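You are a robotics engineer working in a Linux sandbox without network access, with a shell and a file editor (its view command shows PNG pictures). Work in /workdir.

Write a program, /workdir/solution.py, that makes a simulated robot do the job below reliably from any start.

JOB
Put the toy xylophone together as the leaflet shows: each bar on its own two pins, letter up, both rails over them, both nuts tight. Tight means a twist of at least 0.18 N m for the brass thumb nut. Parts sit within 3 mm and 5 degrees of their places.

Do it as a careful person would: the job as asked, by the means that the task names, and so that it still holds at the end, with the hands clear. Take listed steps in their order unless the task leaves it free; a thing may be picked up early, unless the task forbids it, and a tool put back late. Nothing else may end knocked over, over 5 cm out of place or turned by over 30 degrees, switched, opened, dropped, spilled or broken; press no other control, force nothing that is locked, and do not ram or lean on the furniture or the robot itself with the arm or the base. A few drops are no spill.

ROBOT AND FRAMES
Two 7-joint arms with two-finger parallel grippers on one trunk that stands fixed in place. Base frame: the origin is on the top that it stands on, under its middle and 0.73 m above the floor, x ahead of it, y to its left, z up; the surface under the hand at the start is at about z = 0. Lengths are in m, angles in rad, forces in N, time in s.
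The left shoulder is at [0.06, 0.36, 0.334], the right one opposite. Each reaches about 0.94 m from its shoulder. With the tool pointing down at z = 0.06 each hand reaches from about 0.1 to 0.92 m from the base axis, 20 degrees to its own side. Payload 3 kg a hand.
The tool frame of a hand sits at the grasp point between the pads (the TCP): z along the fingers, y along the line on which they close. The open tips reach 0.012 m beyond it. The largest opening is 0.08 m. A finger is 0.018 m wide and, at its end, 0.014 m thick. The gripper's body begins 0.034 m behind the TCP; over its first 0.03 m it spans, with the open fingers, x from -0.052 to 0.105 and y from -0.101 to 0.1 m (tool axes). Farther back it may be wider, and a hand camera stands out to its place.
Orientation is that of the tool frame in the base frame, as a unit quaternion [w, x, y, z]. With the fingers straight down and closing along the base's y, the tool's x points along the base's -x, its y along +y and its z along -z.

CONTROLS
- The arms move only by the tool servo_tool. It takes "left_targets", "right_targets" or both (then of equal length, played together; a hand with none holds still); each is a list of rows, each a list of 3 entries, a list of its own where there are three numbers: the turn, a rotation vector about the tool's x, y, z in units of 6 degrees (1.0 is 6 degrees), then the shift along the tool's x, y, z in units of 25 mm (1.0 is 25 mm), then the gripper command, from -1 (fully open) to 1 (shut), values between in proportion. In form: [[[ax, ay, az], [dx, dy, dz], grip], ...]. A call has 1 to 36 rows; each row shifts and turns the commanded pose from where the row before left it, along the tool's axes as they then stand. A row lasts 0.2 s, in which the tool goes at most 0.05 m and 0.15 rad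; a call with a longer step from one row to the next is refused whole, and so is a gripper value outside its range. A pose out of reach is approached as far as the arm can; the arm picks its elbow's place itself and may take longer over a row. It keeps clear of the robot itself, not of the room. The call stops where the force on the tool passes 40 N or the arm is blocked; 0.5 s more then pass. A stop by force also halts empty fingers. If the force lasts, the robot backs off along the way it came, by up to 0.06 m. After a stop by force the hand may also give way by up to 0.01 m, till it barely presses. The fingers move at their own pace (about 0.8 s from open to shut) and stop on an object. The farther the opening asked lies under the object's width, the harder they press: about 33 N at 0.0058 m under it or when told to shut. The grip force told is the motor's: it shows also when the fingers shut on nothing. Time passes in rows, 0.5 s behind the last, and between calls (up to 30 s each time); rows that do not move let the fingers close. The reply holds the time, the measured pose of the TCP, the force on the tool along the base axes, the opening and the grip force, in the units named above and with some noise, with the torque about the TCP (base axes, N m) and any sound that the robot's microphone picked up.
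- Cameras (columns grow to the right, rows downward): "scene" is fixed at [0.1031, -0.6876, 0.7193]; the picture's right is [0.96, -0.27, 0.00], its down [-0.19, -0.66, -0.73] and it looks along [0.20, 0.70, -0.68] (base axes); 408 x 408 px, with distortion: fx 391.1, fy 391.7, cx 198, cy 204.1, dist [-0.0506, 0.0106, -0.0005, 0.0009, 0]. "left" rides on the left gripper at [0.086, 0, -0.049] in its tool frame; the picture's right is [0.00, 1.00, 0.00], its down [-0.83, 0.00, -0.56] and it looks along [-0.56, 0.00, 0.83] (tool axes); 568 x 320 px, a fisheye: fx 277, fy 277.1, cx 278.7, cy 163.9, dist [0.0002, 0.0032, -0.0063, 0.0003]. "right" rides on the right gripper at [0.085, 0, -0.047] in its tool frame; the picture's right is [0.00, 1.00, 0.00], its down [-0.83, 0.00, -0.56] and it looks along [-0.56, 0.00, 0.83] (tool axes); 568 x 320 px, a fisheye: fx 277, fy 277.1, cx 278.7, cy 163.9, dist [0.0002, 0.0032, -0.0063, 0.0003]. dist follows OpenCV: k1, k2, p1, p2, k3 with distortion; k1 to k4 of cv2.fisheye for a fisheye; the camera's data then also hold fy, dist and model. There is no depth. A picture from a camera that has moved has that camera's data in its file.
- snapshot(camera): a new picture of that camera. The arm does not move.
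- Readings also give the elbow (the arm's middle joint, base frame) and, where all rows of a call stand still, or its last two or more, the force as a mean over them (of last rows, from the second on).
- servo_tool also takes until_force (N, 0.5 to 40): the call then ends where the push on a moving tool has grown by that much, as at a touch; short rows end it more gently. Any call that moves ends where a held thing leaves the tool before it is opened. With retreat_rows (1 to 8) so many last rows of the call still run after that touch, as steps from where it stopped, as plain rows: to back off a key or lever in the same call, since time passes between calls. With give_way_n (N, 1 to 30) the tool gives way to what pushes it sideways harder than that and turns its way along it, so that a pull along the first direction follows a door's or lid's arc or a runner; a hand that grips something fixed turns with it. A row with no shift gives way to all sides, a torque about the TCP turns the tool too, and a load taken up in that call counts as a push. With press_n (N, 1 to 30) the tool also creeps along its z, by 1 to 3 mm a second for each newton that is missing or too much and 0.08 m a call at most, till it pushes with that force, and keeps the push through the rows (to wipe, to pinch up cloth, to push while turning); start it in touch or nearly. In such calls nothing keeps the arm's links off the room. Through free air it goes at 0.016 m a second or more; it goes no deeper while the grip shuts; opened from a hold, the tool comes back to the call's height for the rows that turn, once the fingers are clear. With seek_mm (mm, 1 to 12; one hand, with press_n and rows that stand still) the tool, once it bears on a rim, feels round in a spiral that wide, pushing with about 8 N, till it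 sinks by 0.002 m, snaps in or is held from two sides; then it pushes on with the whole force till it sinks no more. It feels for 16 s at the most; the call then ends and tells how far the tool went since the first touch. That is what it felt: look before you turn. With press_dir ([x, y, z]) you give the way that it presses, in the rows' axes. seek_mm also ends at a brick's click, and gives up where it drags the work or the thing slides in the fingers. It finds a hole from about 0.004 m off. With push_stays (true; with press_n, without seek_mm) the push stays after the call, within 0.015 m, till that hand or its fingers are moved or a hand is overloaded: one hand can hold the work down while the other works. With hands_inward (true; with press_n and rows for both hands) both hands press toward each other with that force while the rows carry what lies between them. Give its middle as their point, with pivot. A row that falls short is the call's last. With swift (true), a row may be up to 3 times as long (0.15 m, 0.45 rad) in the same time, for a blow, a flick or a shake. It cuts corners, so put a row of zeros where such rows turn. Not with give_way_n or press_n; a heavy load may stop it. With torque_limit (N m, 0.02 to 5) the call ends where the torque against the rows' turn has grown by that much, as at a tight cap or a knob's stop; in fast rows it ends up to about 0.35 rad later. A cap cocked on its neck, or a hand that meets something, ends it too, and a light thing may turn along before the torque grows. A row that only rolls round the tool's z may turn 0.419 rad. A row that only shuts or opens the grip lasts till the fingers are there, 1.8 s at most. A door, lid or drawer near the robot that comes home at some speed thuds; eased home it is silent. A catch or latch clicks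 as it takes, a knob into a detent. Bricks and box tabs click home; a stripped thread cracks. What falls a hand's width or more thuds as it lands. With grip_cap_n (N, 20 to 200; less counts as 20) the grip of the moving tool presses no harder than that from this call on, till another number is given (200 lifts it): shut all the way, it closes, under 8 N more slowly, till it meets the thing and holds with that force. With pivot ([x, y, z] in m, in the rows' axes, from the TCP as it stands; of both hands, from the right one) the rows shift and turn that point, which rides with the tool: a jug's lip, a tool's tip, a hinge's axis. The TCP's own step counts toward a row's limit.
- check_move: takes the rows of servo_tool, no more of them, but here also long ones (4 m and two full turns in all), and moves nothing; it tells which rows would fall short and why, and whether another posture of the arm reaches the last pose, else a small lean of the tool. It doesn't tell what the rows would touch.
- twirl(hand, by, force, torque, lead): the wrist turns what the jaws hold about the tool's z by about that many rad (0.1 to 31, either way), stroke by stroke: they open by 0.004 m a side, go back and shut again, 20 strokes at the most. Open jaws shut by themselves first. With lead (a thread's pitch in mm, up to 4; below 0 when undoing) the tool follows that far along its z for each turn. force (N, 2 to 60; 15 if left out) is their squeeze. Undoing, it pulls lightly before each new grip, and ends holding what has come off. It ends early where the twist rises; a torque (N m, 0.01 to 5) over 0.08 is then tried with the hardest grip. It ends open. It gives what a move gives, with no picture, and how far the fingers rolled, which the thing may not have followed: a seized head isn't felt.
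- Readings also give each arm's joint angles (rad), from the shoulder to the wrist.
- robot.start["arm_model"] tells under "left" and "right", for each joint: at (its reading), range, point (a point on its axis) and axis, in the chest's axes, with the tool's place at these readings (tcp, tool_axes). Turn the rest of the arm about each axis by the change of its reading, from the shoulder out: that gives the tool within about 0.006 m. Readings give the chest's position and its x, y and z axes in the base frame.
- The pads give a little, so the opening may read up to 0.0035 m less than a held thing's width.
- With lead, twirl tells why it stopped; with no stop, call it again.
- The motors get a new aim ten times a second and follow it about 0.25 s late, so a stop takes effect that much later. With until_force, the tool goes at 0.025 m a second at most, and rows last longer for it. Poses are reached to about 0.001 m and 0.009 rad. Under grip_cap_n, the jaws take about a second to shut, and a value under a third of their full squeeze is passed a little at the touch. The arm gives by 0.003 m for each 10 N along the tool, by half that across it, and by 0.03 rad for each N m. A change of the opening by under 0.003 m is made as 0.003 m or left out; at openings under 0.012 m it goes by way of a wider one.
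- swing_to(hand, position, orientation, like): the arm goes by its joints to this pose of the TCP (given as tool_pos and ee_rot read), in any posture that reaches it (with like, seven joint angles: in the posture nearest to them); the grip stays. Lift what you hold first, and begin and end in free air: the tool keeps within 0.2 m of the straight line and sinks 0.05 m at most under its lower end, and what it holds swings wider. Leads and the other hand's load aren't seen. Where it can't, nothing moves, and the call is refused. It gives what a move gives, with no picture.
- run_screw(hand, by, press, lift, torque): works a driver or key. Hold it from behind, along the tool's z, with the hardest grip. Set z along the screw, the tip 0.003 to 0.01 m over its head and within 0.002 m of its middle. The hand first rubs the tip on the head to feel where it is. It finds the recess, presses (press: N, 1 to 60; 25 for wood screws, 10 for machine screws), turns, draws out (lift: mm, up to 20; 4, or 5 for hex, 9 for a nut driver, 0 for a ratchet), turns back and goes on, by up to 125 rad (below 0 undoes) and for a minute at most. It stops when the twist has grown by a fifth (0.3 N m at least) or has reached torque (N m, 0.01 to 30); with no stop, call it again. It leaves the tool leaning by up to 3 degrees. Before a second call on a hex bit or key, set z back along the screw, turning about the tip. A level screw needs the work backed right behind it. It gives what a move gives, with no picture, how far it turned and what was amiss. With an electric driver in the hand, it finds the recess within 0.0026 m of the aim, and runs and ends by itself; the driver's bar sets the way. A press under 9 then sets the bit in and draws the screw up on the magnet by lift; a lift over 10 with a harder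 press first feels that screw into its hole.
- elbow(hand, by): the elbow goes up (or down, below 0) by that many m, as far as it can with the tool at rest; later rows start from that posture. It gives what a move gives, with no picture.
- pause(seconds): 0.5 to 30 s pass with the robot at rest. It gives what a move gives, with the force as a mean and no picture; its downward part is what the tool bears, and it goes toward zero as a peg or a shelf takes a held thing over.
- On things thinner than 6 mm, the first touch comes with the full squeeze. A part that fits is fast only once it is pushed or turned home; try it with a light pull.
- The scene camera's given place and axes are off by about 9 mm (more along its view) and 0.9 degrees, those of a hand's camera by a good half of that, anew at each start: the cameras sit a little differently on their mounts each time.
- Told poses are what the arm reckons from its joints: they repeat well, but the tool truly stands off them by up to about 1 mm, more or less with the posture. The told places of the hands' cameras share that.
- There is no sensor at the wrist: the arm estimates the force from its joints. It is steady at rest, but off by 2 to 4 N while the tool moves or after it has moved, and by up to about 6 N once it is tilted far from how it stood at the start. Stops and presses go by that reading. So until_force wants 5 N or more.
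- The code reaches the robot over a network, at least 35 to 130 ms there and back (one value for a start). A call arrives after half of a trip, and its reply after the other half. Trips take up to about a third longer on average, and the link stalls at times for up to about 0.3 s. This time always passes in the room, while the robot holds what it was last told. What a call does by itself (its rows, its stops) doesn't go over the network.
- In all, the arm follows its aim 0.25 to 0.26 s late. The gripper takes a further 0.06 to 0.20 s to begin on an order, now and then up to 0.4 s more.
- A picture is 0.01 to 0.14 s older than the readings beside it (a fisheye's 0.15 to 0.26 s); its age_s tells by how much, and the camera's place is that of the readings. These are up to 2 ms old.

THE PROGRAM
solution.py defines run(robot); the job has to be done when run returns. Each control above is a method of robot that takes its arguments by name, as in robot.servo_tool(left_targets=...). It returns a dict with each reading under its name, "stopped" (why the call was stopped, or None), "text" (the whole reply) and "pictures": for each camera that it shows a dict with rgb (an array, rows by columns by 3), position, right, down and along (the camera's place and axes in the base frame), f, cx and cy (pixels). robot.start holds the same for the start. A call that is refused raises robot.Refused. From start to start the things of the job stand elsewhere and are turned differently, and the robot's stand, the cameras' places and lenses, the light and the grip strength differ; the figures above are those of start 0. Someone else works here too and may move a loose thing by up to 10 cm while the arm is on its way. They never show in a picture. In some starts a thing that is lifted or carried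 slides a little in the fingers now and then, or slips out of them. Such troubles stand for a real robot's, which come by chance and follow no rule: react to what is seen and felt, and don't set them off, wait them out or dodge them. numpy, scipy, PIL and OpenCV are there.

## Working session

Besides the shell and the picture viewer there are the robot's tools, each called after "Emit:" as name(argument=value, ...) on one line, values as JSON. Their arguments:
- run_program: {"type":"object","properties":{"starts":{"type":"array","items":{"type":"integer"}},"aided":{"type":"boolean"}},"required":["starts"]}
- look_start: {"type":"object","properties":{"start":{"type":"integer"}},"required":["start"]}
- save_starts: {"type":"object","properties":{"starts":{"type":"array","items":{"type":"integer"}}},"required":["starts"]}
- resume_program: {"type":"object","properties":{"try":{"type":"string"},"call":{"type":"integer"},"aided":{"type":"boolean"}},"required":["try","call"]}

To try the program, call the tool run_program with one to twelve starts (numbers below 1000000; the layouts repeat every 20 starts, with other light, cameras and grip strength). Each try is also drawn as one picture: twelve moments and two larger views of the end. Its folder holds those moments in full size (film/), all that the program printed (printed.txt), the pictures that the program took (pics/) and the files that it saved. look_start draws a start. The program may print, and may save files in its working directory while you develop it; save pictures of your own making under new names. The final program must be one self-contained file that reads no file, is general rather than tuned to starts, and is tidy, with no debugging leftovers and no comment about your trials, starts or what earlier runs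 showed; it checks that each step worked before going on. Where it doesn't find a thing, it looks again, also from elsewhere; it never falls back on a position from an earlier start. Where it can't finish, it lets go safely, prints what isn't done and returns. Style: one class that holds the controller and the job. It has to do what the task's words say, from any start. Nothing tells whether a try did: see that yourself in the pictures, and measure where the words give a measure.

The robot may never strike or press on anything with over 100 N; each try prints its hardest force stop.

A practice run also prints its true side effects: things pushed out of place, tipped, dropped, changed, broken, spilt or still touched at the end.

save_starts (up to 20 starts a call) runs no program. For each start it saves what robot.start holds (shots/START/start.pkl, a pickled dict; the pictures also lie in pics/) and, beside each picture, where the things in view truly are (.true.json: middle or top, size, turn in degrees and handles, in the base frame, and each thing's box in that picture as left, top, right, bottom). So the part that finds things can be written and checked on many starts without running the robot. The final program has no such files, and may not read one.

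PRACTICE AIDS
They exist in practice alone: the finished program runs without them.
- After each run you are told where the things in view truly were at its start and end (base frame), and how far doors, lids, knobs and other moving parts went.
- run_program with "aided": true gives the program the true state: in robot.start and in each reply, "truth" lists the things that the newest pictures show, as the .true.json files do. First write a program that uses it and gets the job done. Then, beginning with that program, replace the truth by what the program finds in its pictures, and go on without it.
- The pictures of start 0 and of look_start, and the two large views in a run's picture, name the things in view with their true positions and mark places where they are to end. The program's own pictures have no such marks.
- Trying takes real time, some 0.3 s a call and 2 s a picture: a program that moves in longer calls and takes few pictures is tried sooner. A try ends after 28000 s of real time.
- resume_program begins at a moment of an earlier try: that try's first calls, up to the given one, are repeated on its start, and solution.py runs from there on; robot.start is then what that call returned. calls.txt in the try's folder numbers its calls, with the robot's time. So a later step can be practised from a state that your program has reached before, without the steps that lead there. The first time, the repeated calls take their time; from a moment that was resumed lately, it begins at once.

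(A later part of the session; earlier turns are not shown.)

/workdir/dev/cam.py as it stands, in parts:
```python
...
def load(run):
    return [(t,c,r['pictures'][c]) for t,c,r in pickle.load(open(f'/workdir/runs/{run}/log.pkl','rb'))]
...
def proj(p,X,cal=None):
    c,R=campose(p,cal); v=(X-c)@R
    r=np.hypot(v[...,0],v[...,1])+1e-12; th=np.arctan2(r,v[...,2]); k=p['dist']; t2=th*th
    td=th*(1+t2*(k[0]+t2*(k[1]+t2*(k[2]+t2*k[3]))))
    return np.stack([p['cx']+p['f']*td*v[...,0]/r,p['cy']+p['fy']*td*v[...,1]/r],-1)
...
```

View /tmp/a.png

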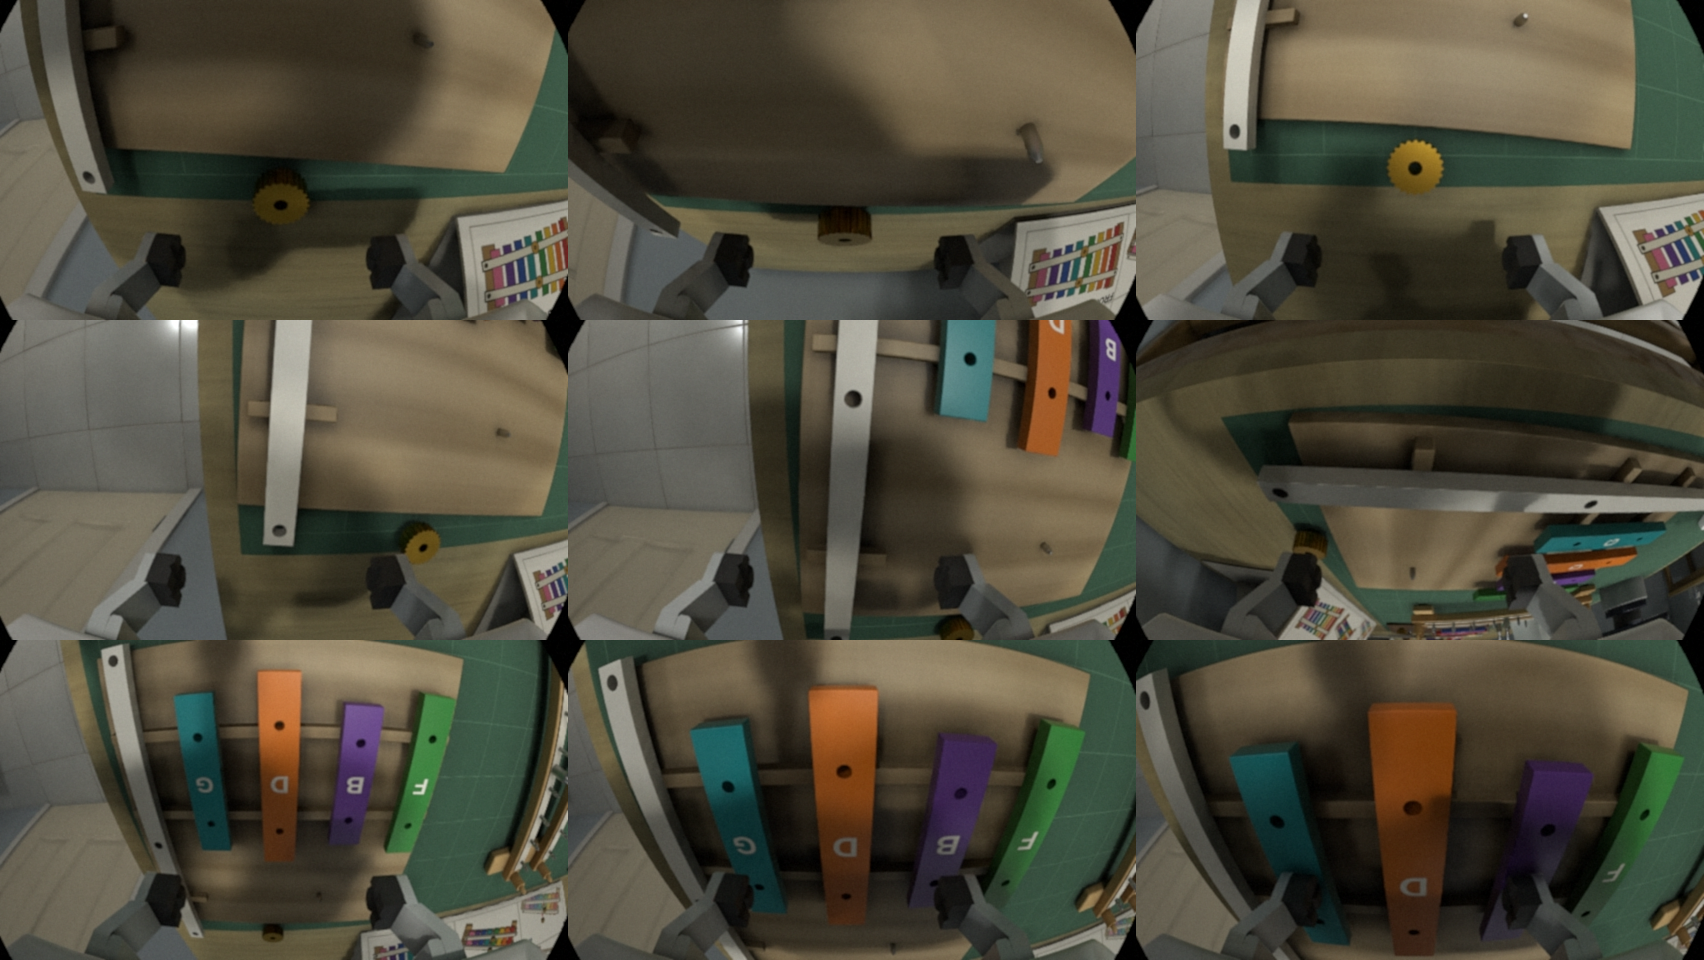

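```bash
cd /workdir; python3 - <<'E'
import sys,json; sys.path.insert(0,'dev')
from cam import *
np.set_printoptions(precision=2,suppress=True,linewidth=220)
import collections
C=collections.defaultdict(list)
cals=pickle.load(open('/tmp/geo.pkl','rb'))[1]
others=collections.defaultdict(list)
for s in(1,5,6,7,11,15):
    L=pickle.load(open(f'runs/006_start{s}/log.pkl','rb'))
    T={}
    for e in L:
        for t in e[2].get('truth',[]):
            T[t['name']+str(t['centre'][1]>0)]=t
    for t in T.values():
        if not any(k in t['name'] for k in('bar','rail','nut','frame','board','leaflet')): others[t['name']].append((t['centre'],t.get('size'),t.get('yaw')))
    for tag,c,r in L[1:]:
        p=r['pictures'][c]; cal=cals[f'start{s}{c}']/1000
        def col(X):
            uv=proj(p,np.array(X),cal); ok=(uv[:,0]>20)&(uv[:,0]<548)&(uv[:,1]>2)&(uv[:,1]<250)
            if ok.mean()<0.9: return None
            uv=uv[ok].round().astype(int); return np.median(p['rgb'][uv[:,1],uv[:,0]],0)
        F=[t for t in T.values() if 'frame' in t['name']][0]; Rf=Rot.from_euler('z',F['yaw'],degrees=True).as_matrix(); pf=np.array(F['centre'])*[1,1,0]
        for t in T.values():
            if 'bar' in t['name'] or 'rail' in t['name']:
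                R=Rot.from_euler('z',t['yaw'],degrees=True).as_matrix(); sz=np.array(t['size'])
                g=np.random.default_rng(0).uniform(-.3,.3,(60,3))*sz; g[:,2]=0.0045
                v=col(g@R.T+t['centre'])
                if v is not None: C[t['name'].split()[0]].append((s,c,tag,v))
            if 'nut' in t['name']:
                g=np.random.default_rng(0).uniform(-.008,.008,(60,3)); g[:,2]=0.005
                v=col(g+t['centre'])
                if v is not None: C['nut'].append((s,c,tag,v))
            if 'board' in t['name']:
                g=np.random.default_rng(0).uniform(-.04,.04,(60,3))+[0.07,0,0]; g[:,2]=0
                v=col(g+t['centre'])
                if v is not None: C[t['name'].split()[0]].append((s,c,tag,v))
        if tag=='cal':
            xs=np.linspace(-.11,.11,40)
            for n,X in(('felt',np.c_[xs,.0348-.0579*xs,0*xs+.030]),('mat',np.c_[xs,0*xs+.09,0*xs]),('wood',np.c_[0*xs-.135,xs*0.2,0*xs+.014])):
                v=col(X@Rf.T+pf)
                if v is not None: C[n].append((s,c,tag,v))
for n,v in C.items():
    a=np.array([x[3] for x in v]); l=np.log(a+8)
    ch=np.c_[l[:,0]-l[:,1],l[:,2]-l[:,1],l.mean(1)]
    print(f'{n:7s}',len(a),np.median(a,0),'R-G',np.percentile(ch[:,0],[0,10,50,90,100]),'B-G',np.percentile(ch[:,1],[0,10,50,90,100]),'L',np.percentile(ch[:,2],[0,50,100]))
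for k,v in others.items(): print(k,v[:6])
m=L[0][2]['arm_model']['left']; print({k:np.array(v) for k,v in m.items()})
E
```

```text
blue    28 [ 63.   96.5 167.5] R-G [-0.44 -0.43 -0.35 -0.18 -0.07] B-G [0.26 0.34 0.54 0.58 0.61] L [4.23 4.71 5.23]
pink    14 [190.25 125.5  154.25] R-G [0.27 0.32 0.45 0.55 0.56] B-G [0.16 0.18 0.23 0.27 0.28] L [4.68 5.09 5.35]
keeper  11 [146.  146.5 139. ] R-G [-0.04 -0.02 -0.    0.05  0.05] B-G [-0.08 -0.06 -0.04 -0.01 -0.01] L [4.82 5.02 5.45]
nut     35 [64. 50. 13.] R-G [0.17 0.2  0.23 0.27 0.3 ] B-G [-1.23 -1.1  -1.02 -0.76 -0.49] L [2.98 3.81 4.89]
dark    17 [78.5 64.  52. ] R-G [0.14 0.15 0.2  0.25 0.27] B-G [-0.33 -0.29 -0.21 -0.16 -0.15] L [4.07 4.27 4.51]
red     24 [176.25  59.75  55.25] R-G [0.46 0.55 0.99 1.08 1.12] B-G [-0.11 -0.1  -0.06  0.01  0.03] L [4.06 4.53 5.11]
green   25 [ 57.  122.5  62. ] R-G [-0.76 -0.74 -0.67 -0.3  -0.22] B-G [-0.7  -0.67 -0.63 -0.26 -0.22] L [3.75 4.42 5.29]
purple  20 [ 91.25  60.75 136.75] R-G [0.08 0.11 0.36 0.42 0.42] B-G [0.21 0.25 0.63 0.76 0.77] L [4.04 4.6  5.34]
pale    15 [77.  68.5 51.5] R-G [0.09 0.1  0.12 0.16 0.18] B-G [-0.32 -0.28 -0.25 -0.21 -0.21] L [3.73 4.29 4.69]
felt    36 [137.5  135.25 124.25] R-G [-0.03 -0.01  0.02  0.06  0.08] B-G [-0.12 -0.11 -0.08 -0.05 -0.03] L [4.66 4.94 5.3 ]
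mat     32 [50.75 73.75 60.25] R-G [-0.38 -0.38 -0.34 -0.28 -0.26] B-G [-0.21 -0.21 -0.18 -0.14 -0.12] L [3.84 4.23 4.74]
wood    20 [156.5  126.    85.25] R-G [0.13 0.17 0.2  0.24 0.26] B-G [-0.42 -0.4  -0.37 -0.32 -0.29] L [4.49 4.84 5.07]
yellow  5 [189. 168. 103.] R-G [0.07 0.07 0.1  0.14 0.16] B-G [-0.55 -0.52 -0.46 -0.37 -0.36] L [4.96 5.05 5.24]
orange  10 [183.   107.25  49.5 ] R-G [0.38 0.39 0.52 0.54 0.62] B-G [-0.99 -0.98 -0.66 -0.32 -0.29] L [4.37 4.65 5.03]
teal    6 [36.25 86.5  89.25] R-G [-1.   -0.91 -0.74 -0.7  -0.7 ] B-G [-0.01 -0.01  0.02  0.05  0.06] L [4.01 4.31 4.64]
buggy wing [([0.4, 0.6, 0.043], [0.034, 0.089, 0.066], -90.0), ([0.45, 0.6, 0.043], [0.034, 0.089, 0.066], -90.0), ([0.45, 0.6, 0.043], [0.034, 0.089, 0.066], -90.0), ([0.45, 0.65, 0.043], [0.034, 0.089, 0.066], -90.0), ([0.45, 0.6, 0.043], [0.034, 0.089, 0.066], -90.0), ([0.45, 0.6, 0.043], [0.034, 0.089, 0.066], -90.0)]
window handle [([0.779, 0.107, 0.644], None, None)]
buggy aerial [([0.45, 0.655, 0.058], [0.012, 0.012, 0.091], -90.0)]
window sash [([0.852, -0.043, 0.685], None, None)]
{'at': array([ 0.39,  0.01,  0.12,  1.98, -0.  ,  1.15,  0.5 ]), 'range': array([[-2.86,  2.86],
       [-1.73,  1.73],
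       [-2.86,  2.86],
       [ 0.1 ,  3.04],
       [-2.86,  2.86],
       [-0.58,  3.12],
       [-3.65,  2.08]]), 'point': array([[0.06, 0.36, 0.  ],
       [0.06, 0.36, 0.  ],
       [0.06, 0.36, 0.32],
       [0.14, 0.32, 0.32],
       [0.47, 0.13, 0.23],
       [0.47, 0.13, 0.23],
       [0.55, 0.09, 0.13]]), 'axis': array([[ 0.  ,  0.  , -1.  ],
       [ 0.38,  0.93,  0.  ],
       [-0.01,  0.  , -1.  ],
       [ 0.48,  0.88, -0.  ],
       [-0.8 ,  0.44,  0.41],
       [ 0.48,  0.88, -0.  ],
       [-0.  ,  0.  ,  1.  ]]), 'slides': array([False, False, False, False, False, False, False]), 'tcp': array([0.55, 0.09, 0.03]), 'tool_axes': array([[-1.,  0., -0.],
       [ 0.,  1., -0.],
       [ 0., -0., -1.]])}
```

```bash
mkdir -p /workdir/dev/src; cd /workdir/dev/src; cat > a_head.py <<'E'
"""Puts the toy xylophone together: eight tone bars, two keeper rails and two thumb nuts.

Things are found by colour and outline in the hand cameras' pictures and then measured by fitting
their shapes to the edges there. Poses are 4 x 4 matrices in the base frame, in m and rad.
"""
from types import SimpleNamespace as Record

import cv2
import numpy as np
from scipy.spatial.transform import Rotation

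X, Y, Z = np.eye(3)
MM = 0.001
DEG = np.pi / 180
SIDES = {"left": 1, "right": -1}
TIP = 12 * MM               # the finger tips' reach beyond the TCP
HOVER = 0.125               # the TCP's height from which the hand goes down
CLEAR = 0.085               # the height above which a hand or its load is clear of the toy

# The toy. The frame's x runs from its wide to its narrow end.
BARS = [("red", "C", 151, -119.5), ("orange", "D", 144, -86.5), ("yellow", "E", 137, -53.5),
        ("green", "F", 130, -20.5), ("teal", "G", 122, 20.5), ("blue", "A", 115, 53.5),
        ("purple", "B", 108, 86.5), ("pink", "C", 101, 119.5)]   # colour, letter, length, place
TAPER = 0.0579
FELT_TOP, PIN_TOP, POST_TOP, DOWEL_TOP, STUD_TOP = 30.4, 46.5, 47.5, 59.0, 69.0

# Each material's colours, from shaded to glossy, as (log R/G, log B/G, log brightness).
TONES = {name: np.array(ends) for name, ends in {
    "red": [(1.05, -0.06, 4.3), (0.45, -0.03, 5.1)],
    "orange": [(0.58, -0.98, 4.4), (0.36, -0.30, 5.1)],
    "yellow": [(0.18, -0.95, 4.7), (0.07, -0.38, 5.3)],
    "green": [(-0.72, -0.66, 4.1), (-0.22, -0.22, 5.3)],
    "teal": [(-0.90, 0.03, 4.0), (-0.30, 0.00, 5.1)],
    "blue": [(-0.42, 0.58, 4.3), (-0.08, 0.26, 5.2)],
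    "purple": [(0.40, 0.74, 4.1), (0.08, 0.21, 5.3)],
    "pink": [(0.53, 0.26, 4.7), (0.27, 0.16, 5.3)],
    "brass": [(0.24, -0.75, 3.1), (0.25, -1.15, 4.6)],
    "white": [(0.01, -0.07, 4.7), (0.01, -0.04, 5.4)],
    "wood": [(0.16, -0.28, 4.2), (0.21, -0.40, 5.0)],
    "board": [(0.20, -0.20, 3.5), (0.11, -0.27, 4.6)],
    "mat": [(-0.35, -0.19, 3.6), (-0.30, -0.15, 4.7)],
    "steel": [(-0.03, -0.02, 3.8), (-0.03, -0.02, 4.5)],
    "dark": [(0.00, 0.00, 2.4), (0.00, 0.00, 3.8)]}.items()}


def unit(v):
    return v / (np.linalg.norm(v, axis=-1, keepdims=True) + 1e-12)


def pose(place=(0, 0, 0), turn=(0, 0, 0)):
    """The pose with this place and this rotation vector."""
    matrix = np.eye(4)
    matrix[:3, :3], matrix[:3, 3] = Rotation.from_rotvec(turn).as_matrix(), place
    return matrix


def inverse(matrix):
    return np.linalg.inv(matrix)


def carry(matrix, points):
    return points @ matrix[:3, :3].T + matrix[:3, 3]


def turn_of(matrix):
    return Rotation.from_matrix(matrix[..., :3, :3]).as_rotvec()


def yaw_of(matrix):
    return np.arctan2(matrix[1, 0], matrix[0, 0])


def tilt_of(matrix):
    return np.arccos(np.clip(matrix[2, 2], -1, 1))


def level(matrix, height):
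    """The pose laid flat at this height."""
    return pose([*matrix[:2, 3], height], Z * yaw_of(matrix))


def raised(matrix, by):
    return pose(Z * by) @ matrix


HALF_TURN = pose(turn=Z * np.pi)
DOWNWARD = pose(turn=Y * np.pi)


# ---------------------------------------------------------------- shapes

def solid(kind, stuff, centre, size, yaw=0.0, rim=0.0):
    """A box, a plate (only its top's edges show), a rod, a drum or a hole's mouth; in mm."""
    return Record(kind=kind, stuff=stuff, pose=pose(np.array(centre) * MM, Z * yaw),
                  half=np.array(size) * MM / 2, rim=rim * MM, trust=1.0)


def upright(kind, stuff, x, y, foot, top, width):
    return solid(kind, stuff, [x, y, (foot + top) / 2], [width, width, top - foot])


def mouths(places, half_height, width):
    """The upper and lower mouths of holes that go through a part."""
    both = [solid("mouth", "dark", [x, 0, half_height], [width, width, 0]) for x in places * 2]
    for mouth in both[len(places):]:
        mouth.pose = pose(turn=X * np.pi) @ mouth.pose
    return both


def beam_y(x):
    return 34.8 - TAPER * x


def thing(name, kind, solids, looks, height, **more):
    """Something to be found. Its pose is None till then; height is where its top is expected."""
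    return Record(name=name, kind=kind, solids=solids, looks=looks, height=height * MM,
                  pose=None, done=False, **more)


def make_frame():
    solids = [solid("box", "wood", [x, 0, 8], [31, length, 12], rim=2)
              for x, length in ((-135.3, 160), (135.3, 120))]
    for side in (-1, 1):
        middle, yaw = side * beam_y(0), -side * np.arctan(TAPER)
        solids += [solid("box", "wood", [0, middle, 21], [312, 17.7, 14], yaw, rim=2),
                   solid("plate", "white", [0, middle, FELT_TOP - 1.2], [268, 12, 2.4], yaw),
                   upright("rod", "steel", 0, middle, FELT_TOP, POST_TOP, 10.6),
                   upright("rod", "steel", 0, middle, POST_TOP, STUD_TOP, 6)]
        solids += [upright("rod", "steel", x, side * beam_y(x), FELT_TOP, PIN_TOP - 1.5, 4.2)
                   for *_, x in BARS]
        for x in (-145.7, 145.7):
            solids += [upright("rod", "wood", x, side * beam_y(x), 28, POST_TOP, 12.7),
                       upright("rod", "wood", x, side * beam_y(x), POST_TOP, DOWEL_TOP - 3, 6)]
    return thing("frame", "frame", solids, {"wood", "white"}, 28)


def make_bar(colour, letter, length, x):
    solids = [solid("box", colour, [0, 0, 0], [length, 24, 9])]
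    solids += mouths([-beam_y(x), beam_y(x)], 4.5, 5.7)
    seat = pose(np.array([x, 0, FELT_TOP + 4.5]) * MM, Z * np.pi / 2)
    return thing(colour + " bar", "bar", solids, {colour}, 22, letter=letter, seat=seat)


def make_rail(side):
    solids = [solid("plate", "white", [0, 0, 0], [310, 16, 9])] + mouths([-146, 0, 146], 4.5, 7.3)
    seat = pose(np.array([0, side * beam_y(0), POST_TOP + 4.5]) * MM, Z * -side * np.arctan(TAPER))
    return thing("keeper rail", "rail", solids, {"white"}, 24, seat=seat)


def make_nut(side):
    solids = [upright("drum", "brass", 0, 0, -3, 9, 26), upright("drum", "brass", 0, 0, -9, -3, 12)]
    seat = pose(np.array([0, side * beam_y(0), POST_TOP + 18]) * MM)
    return thing("thumb nut", "nut", solids + mouths([0], 9, 6.3), {"brass", "yellow"}, 18, seat=seat)


def finger_solids(opening):
    reach = opening / MM / 2
    return [solid("box", "dark", [0, side * (reach + out), z], size) for side in (-1, 1)
            for out, z, size in ((8.5, 1, [22, 20, 26]), (20, -27, [30, 40, 36]))]


def placed(solids, matrix, **changes):
    return [Record(**{**vars(s), "pose": matrix @ s.pose, **changes}) for s in solids]


def outline(shape, eye):
    """Points on a solid's outline as seen from the eye, with tangents and outward normals."""
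    eye, half, pieces, lines = carry(inverse(shape.pose), eye), shape.half, [], []
    if shape.kind in ("rod", "drum"):
        slant = np.arccos(min(1.0, half[0] / (np.hypot(*eye[:2]) + 1e-9)))
        for angle in np.arctan2(eye[1], eye[0]) + np.array([-slant, slant]):
            normal = np.array([np.cos(angle), np.sin(angle), 0])
            lines.append((normal * half[0], 2, normal))
    if shape.kind in ("drum", "mouth"):
        angles = np.linspace(0, 2 * np.pi, 48 if half[0] > 8 * MM else 20, endpoint=False)
        out = np.stack([np.cos(angles), np.sin(angles), 0 * angles], 1)
        for end in (1, -1) if shape.kind == "drum" else (1,):
            ring = out * half[0] + Z * end * half[2]
            if shape.kind == "mouth":
                shown, normals = unit(eye - ring)[:, 2] > 0.3, out
            else:
                shown = (end * eye[2] > half[2]) != (np.sum((eye - ring) * out, 1) > 0)
                normals = unit(out + Z * end)
            pieces.append((ring[shown], np.cross(Z, out)[shown], normals[shown]))
    if shape.kind in ("box", "plate"):
        for axis, first, second in [(a, s, t) for a in range(3) for s in (-1, 1) for t in (-1, 1)]:
            corner = np.roll([0.0, first, second], axis)
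            edge = corner * (half - shape.rim)
            if shape.kind == "plate":
                if corner[2] * eye[2] > 0:
                    lines.append((edge, axis, corner * (1 - Z)))
            elif np.sum(corner * (eye - edge) > 0) == 1:
                normal = unit(np.cross(eye - edge, np.eye(3)[axis]))
                normal *= np.sign(normal @ corner)
                lines.append((edge + shape.rim * normal, axis, normal))
    for middle, axis, normal in lines:
        length, tangent = half[axis] - shape.rim - 1.5 * MM, np.eye(3)[axis]
        if length > 0:
            count = int(length / (1.5 * MM if length > 0.03 else 0.75 * MM)) + 1
            points = middle + np.linspace(-length, length, count)[:, None] * tangent
            pieces.append((points, np.tile(tangent, (count, 1)), np.tile(normal, (count, 1))))
    points, tangents, normals = np.concatenate([np.zeros((3, 0, 3)), *map(np.array, pieces)], 1)
    axes = shape.pose[:3, :3].T
    return carry(shape.pose, points), tangents @ axes, normals @ axes


def ray_entries(eye, points, solids):
    """Where the rays from the eye (0) through the points (1) enter each solid; inf for a miss."""
    poses, half = np.array([s.pose for s in solids]), np.array([s.half for s in solids])[:, None]
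    start = (eye - poses[:, None, :3, 3]) @ poses[:, :3, :3]
    way = (points - eye) @ poses[:, :3, :3] + 1e-12
    first, last = np.sort([(-half - start) / way, (half - start) / way], 0)
    first, last = first.max(2), last.min(2)
    rods = np.array([s.kind in ("rod", "drum") for s in solids])
    start, way = start[rods, :, :2], way[rods, :, :2]
    speed = np.sum(way ** 2, 2)
    nearest = -np.sum(start * way, 2) / speed
    inside = nearest ** 2 - (np.sum(start ** 2, 2) - half[rods, :, 0] ** 2) / speed
    inside = np.sqrt(np.maximum(inside, 0))
    first[rods] = np.maximum(first[rods], nearest - inside)
    last[rods] = np.minimum(last[rods], nearest + inside)
    return np.where((first < last) & (last > 0), first, np.inf)


# ---------------------------------------------------------------- pictures

def pixels(lens, points):
    """The fisheye's pixels of points given in the camera's axes."""
    radius = np.hypot(points[..., 0], points[..., 1]) + 1e-12
    angle = np.arctan2(radius, points[..., 2])
    scale = angle * np.polyval([*lens["dist"][::-1], 1], angle ** 2) / radius
    return points[..., :2] * scale[..., None] * [lens["f"], lens["fy"]] + [lens["cx"], lens["cy"]]


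def in_picture(lens, spots):
    size = np.array(lens["rgb"].shape[1::-1])
    within = np.all((spots > 3) & (spots < size - 4), -1)
    return within & (np.linalg.norm(spots - size / 2, axis=-1) < size[0] / 2)


def colours_at(lens, spots):
    spots = spots.astype(np.float32)
    return cv2.remap(lens["rgb"].astype(np.float32), spots, None, cv2.INTER_CUBIC).clip(0)


def tone_of(rgb):
    red, green, blue = np.moveaxis(np.log(rgb + 8), -1, 0)
    return np.stack([red - green, blue - green, (red + green + blue) / 3], -1)


def likeness(rgb, stuffs):
    """How likely it is that each pixel shows one of these materials."""
    spread = np.array([0.065, 0.075, 0.35])
    tone, odds = tone_of(rgb) / spread, {}
    for name, (shaded, glossy) in TONES.items():
        off, span = tone - shaded / spread, (glossy - shaded) / spread
        off -= np.clip(off @ span / (span @ span), 0, 1)[..., None] * span
        odds[name] = np.exp(-0.5 * np.sum(off ** 2, -1))
    return sum(odds[name] for name in stuffs) / (sum(odds.values()) + 1e-3)


def contrast(stuff, behind):
    """The weights that turn a step in tone into 1 for this material's edge in front of that one."""
    back = TONES[behind].mean(0) if behind else np.array([0, -0.2, 4.2])
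    step = TONES[stuff].mean(0) - back
    weights = step * [1, 1, 0.15]
    return weights / (weights @ step + 1e-3)


def find_edges(lens, spots, normals, contrasts, reach):
    """The offset along each normal of the likeliest edge within reach, and its strength."""
    steps = np.arange(-reach - 3, reach + 4)
    strip = spots[:, None] + steps[:, None] * normals[:, None]
    sideways = (normals[:, ::-1] * [1, -1])[:, None]
    rgb = sum(colours_at(lens, strip + k * sideways) for k in (-1, 0, 1)) / 3
    slope, tone = np.linalg.norm(rgb[:, 2:] - rgb[:, :-2], axis=2), tone_of(rgb)
    fitting = np.clip(2.5 * np.einsum("nsk,nk->ns", tone[:, 1:-5] - tone[:, 5:-1], contrasts), 0, 1)
    before, here, after = slope[:, 1:-3], slope[:, 2:-2], slope[:, 3:-1]
    score = ((here >= before) & (here > after)) * fitting * here / (here + 15)
    score *= np.exp(-0.5 * (steps[3:-3] / (0.7 * reach)) ** 2)
    offsets = steps[3:-3] + 0.5 * (before - after) / np.minimum(before - 2 * here + after, -1e-6)
    best = np.arange(len(spots)), score.argmax(1)
    return np.where(score[best] > 0.12, offsets[best], 0), np.where(score[best] > 0.12, score[best], 0)


def footprint(solids, yaw, grain):
    """A filter that answers to the solids' shape from above, less a margin round it."""
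    corners = np.array([[-1, -1, 0], [1, -1, 0], [1, 1, 0], [-1, 1, 0]])
    angles = np.arange(12) * np.pi / 6
    circle = np.stack([np.cos(angles), np.sin(angles), 0 * angles], 1)
    shapes = [carry(pose(turn=Z * yaw) @ s.pose, (circle if s.kind == "drum" else corners) * s.half)
              [:, 1::-1] / grain for s in solids if s.kind in ("box", "plate", "drum")]
    middle = np.abs(np.vstack(shapes)).max(0).astype(int) + 6
    mask = np.zeros(2 * middle[::-1] + 1, np.uint8)
    for shape in shapes:
        cv2.fillConvexPoly(mask, np.round((shape + middle) * 16).astype(np.int32), 1, shift=4)
    margin = cv2.dilate(mask, cv2.getStructuringElement(cv2.MORPH_ELLIPSE, (9, 9))) - mask
    return (mask / mask.sum() - margin / margin.sum()).astype(np.float32)


# ---------------------------------------------------------------- arms

def make_arm(model, chest):
    tool = np.eye(4)
    tool[:3, :3] = Rotation.from_matrix(np.transpose(model["tool_axes"])).as_matrix()
    tool[:3, 3] = model["tcp"]
    return Record(at=np.array(model["at"]), limits=np.array(model["range"]).T, tool=chest @ tool,
                  points=carry(chest, np.array(model["point"])),
                  axes=unit(np.array(model["axis"]) @ chest[:3, :3].T))


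def forward(arm, postures):
    """The tool's pose and the joints' points and axes in each posture."""
    link, points, axes = np.tile(np.eye(4), (len(postures), 1, 1)), [], []
    for point, axis, angle in zip(arm.points, arm.axes, (postures - arm.at).T):
        points.append(link[:, :3] @ [*point, 1])
        axes.append(link[:, :3, :3] @ axis)
        link[:, :3, :3] = link[:, :3, :3] @ Rotation.from_rotvec(np.outer(angle, axis)).as_matrix()
        link[:, :3, 3] = points[-1] - link[:, :3, :3] @ point
    return link @ arm.tool, np.stack(points, 1), np.stack(axes, 1)


def jacobian(tools, points, axes):
    return np.concatenate([np.cross(axes, tools[:, None, :3, 3] - points), 0.3 * axes], 2)


def solve(arm, goal, postures):
    """Postures near the given ones that put the tool at the goal, and which of them do."""
    for _ in range(35):
        tools, points, axes = forward(arm, postures)
        miss = np.hstack([goal[:3, 3] - tools[:, :3, 3], 0.3 * turn_of(goal @ inverse(tools))])
        rates = jacobian(tools, points, axes)
        damped = rates.transpose(0, 2, 1) @ rates + 1e-4 * np.eye(6)
        step = (rates @ np.linalg.solve(damped, miss[..., None]))[..., 0]
        step /= np.maximum(1, 2 * np.abs(step).max(1, keepdims=True))
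        postures = np.clip(postures + step, arm.limits[0] + 0.04, arm.limits[1] - 0.04)
    return postures, np.linalg.norm(miss, axis=1) < 0.5 * MM


# Balls that cover an arm: (joint, distance along its axis, radius), and (tool x, y, z, radius).
LINK_BALLS = np.array([(1, -0.07, 0.06), (1, 0.07, 0.06), (2, 0.16, 0.06), (2, 0.05, 0.06),
                       (3, -0.05, 0.06), (3, 0.05, 0.06), (4, 0.28, 0.06), (4, 0.15, 0.06),
                       (5, -0.06, 0.055), (5, 0.06, 0.055), (6, 0.1, 0.055), (6, 0.02, 0.05)])
HAND_BALLS = np.array([(0, -0.07, -0.07, 0.035), (0, 0.07, -0.07, 0.035), (-0.01, 0, -0.075, 0.042),
                       (0.082, 0, -0.062, 0.028), (0, -0.04, -0.012, 0.024), (0, 0.04, -0.012, 0.024),
                       (0, 0, -0.006, 0.018)])


def balls(tools, points, axes, load):
    """The middles and radii of the balls round the links, the hand and, last, its load."""
    joints, in_hand = LINK_BALLS[:, 0].astype(int), np.vstack([HAND_BALLS, load])
    links = points[:, joints] + axes[:, joints] * LINK_BALLS[:, 1:2]
    hand = in_hand[:, :3] @ tools[:, :3, :3].transpose(0, 2, 1) + tools[:, None, :3, 3]
    return np.concatenate([links, hand], 1), np.r_[LINK_BALLS[:, 2], in_hand[:, 3]]


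E
cd /workdir; python3 - <<'E'
import sys,pickle; sys.path.insert(0,'dev/src')
from a_head import *
np.set_printoptions(precision=3,suppress=True,linewidth=200)
S=pickle.load(open('shots/3/start.pkl','rb'))
for h in SIDES:
    arm=make_arm(S['arm_model'][h],pose(S['chest position']))
    T,P,A=forward(arm,np.array([S[h+'_joint angles']]))
    print(T[0,:3,3],S[h+'_tool_pos']); print(np.c_[P[0],A[0]])
    print(np.c_[balls(T,P,A,np.zeros((0,4)))[0][0]][:12])
    print(arm.limits)
print(S['chest axes'],S['head pan, tilt'])
E
```

```text
[0.683 0.042 0.276] [0.6831, 0.0424, 0.2765]
[[ 0.06   0.36   0.334  0.     0.    -1.   ]
 [ 0.06   0.36   0.334  0.426  0.905  0.   ]
 [ 0.201  0.293  0.609 -0.447  0.21  -0.869]
 [ 0.265  0.26   0.568  0.457  0.889 -0.02 ]
 [ 0.605  0.083  0.483 -0.805  0.423  0.417]
 [ 0.605  0.083  0.483  0.465  0.885 -0.001]
 [ 0.683  0.042  0.376  0.     0.001  1.   ]]
[[0.03  0.297 0.334]
 [0.09  0.423 0.334]
 [0.13  0.327 0.47 ]
 [0.179 0.304 0.565]
 [0.242 0.216 0.569]
 [0.288 0.304 0.567]
 [0.38  0.202 0.6  ]
 [0.484 0.147 0.545]
 [0.577 0.03  0.483]
 [0.633 0.136 0.483]
 [0.683 0.042 0.476]
 [0.683 0.042 0.396]]
[[-2.862 -1.728 -2.862  0.105 -2.862 -0.576 -3.648]
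 [ 2.862  1.728  2.862  3.037  2.862  3.124  2.077]]
[ 0.473 -0.33   0.326] [0.4731, -0.3307, 0.3253]
[[ 0.06  -0.36   0.334  0.     0.     1.   ]
 [ 0.06  -0.36   0.334 -0.005  1.     0.   ]
 [-0.063 -0.361  0.625 -0.389 -0.002  0.921]
 [ 0.013 -0.355  0.657 -0.063  0.998 -0.025]
 [ 0.385 -0.335  0.532  0.859  0.042 -0.51 ]
 [ 0.385 -0.335  0.532 -0.049  0.999 -0.   ]
 [ 0.473 -0.33   0.426  0.003 -0.    -1.   ]]
[[ 0.06  -0.43   0.334]
 [ 0.06  -0.29   0.334]
 [-0.125 -0.361  0.772]
 [-0.083 -0.361  0.671]
 [ 0.016 -0.405  0.658]
 [ 0.01  -0.305  0.656]
 [ 0.625 -0.323  0.39 ]
 [ 0.514 -0.328  0.456]
 [ 0.388 -0.394  0.532]
 [ 0.382 -0.275  0.532]
 [ 0.473 -0.33   0.326]
 [ 0.473 -0.33   0.406]]
[[-2.862 -1.728 -2.862  0.105 -2.862 -0.576 -3.648]
 [ 2.862  1.728  2.862  3.037  2.862  3.124  2.077]]Traceback (most recent call last):
  File "<stdin>", line 11, in <module>
KeyError: 'head pan, tilt'
```

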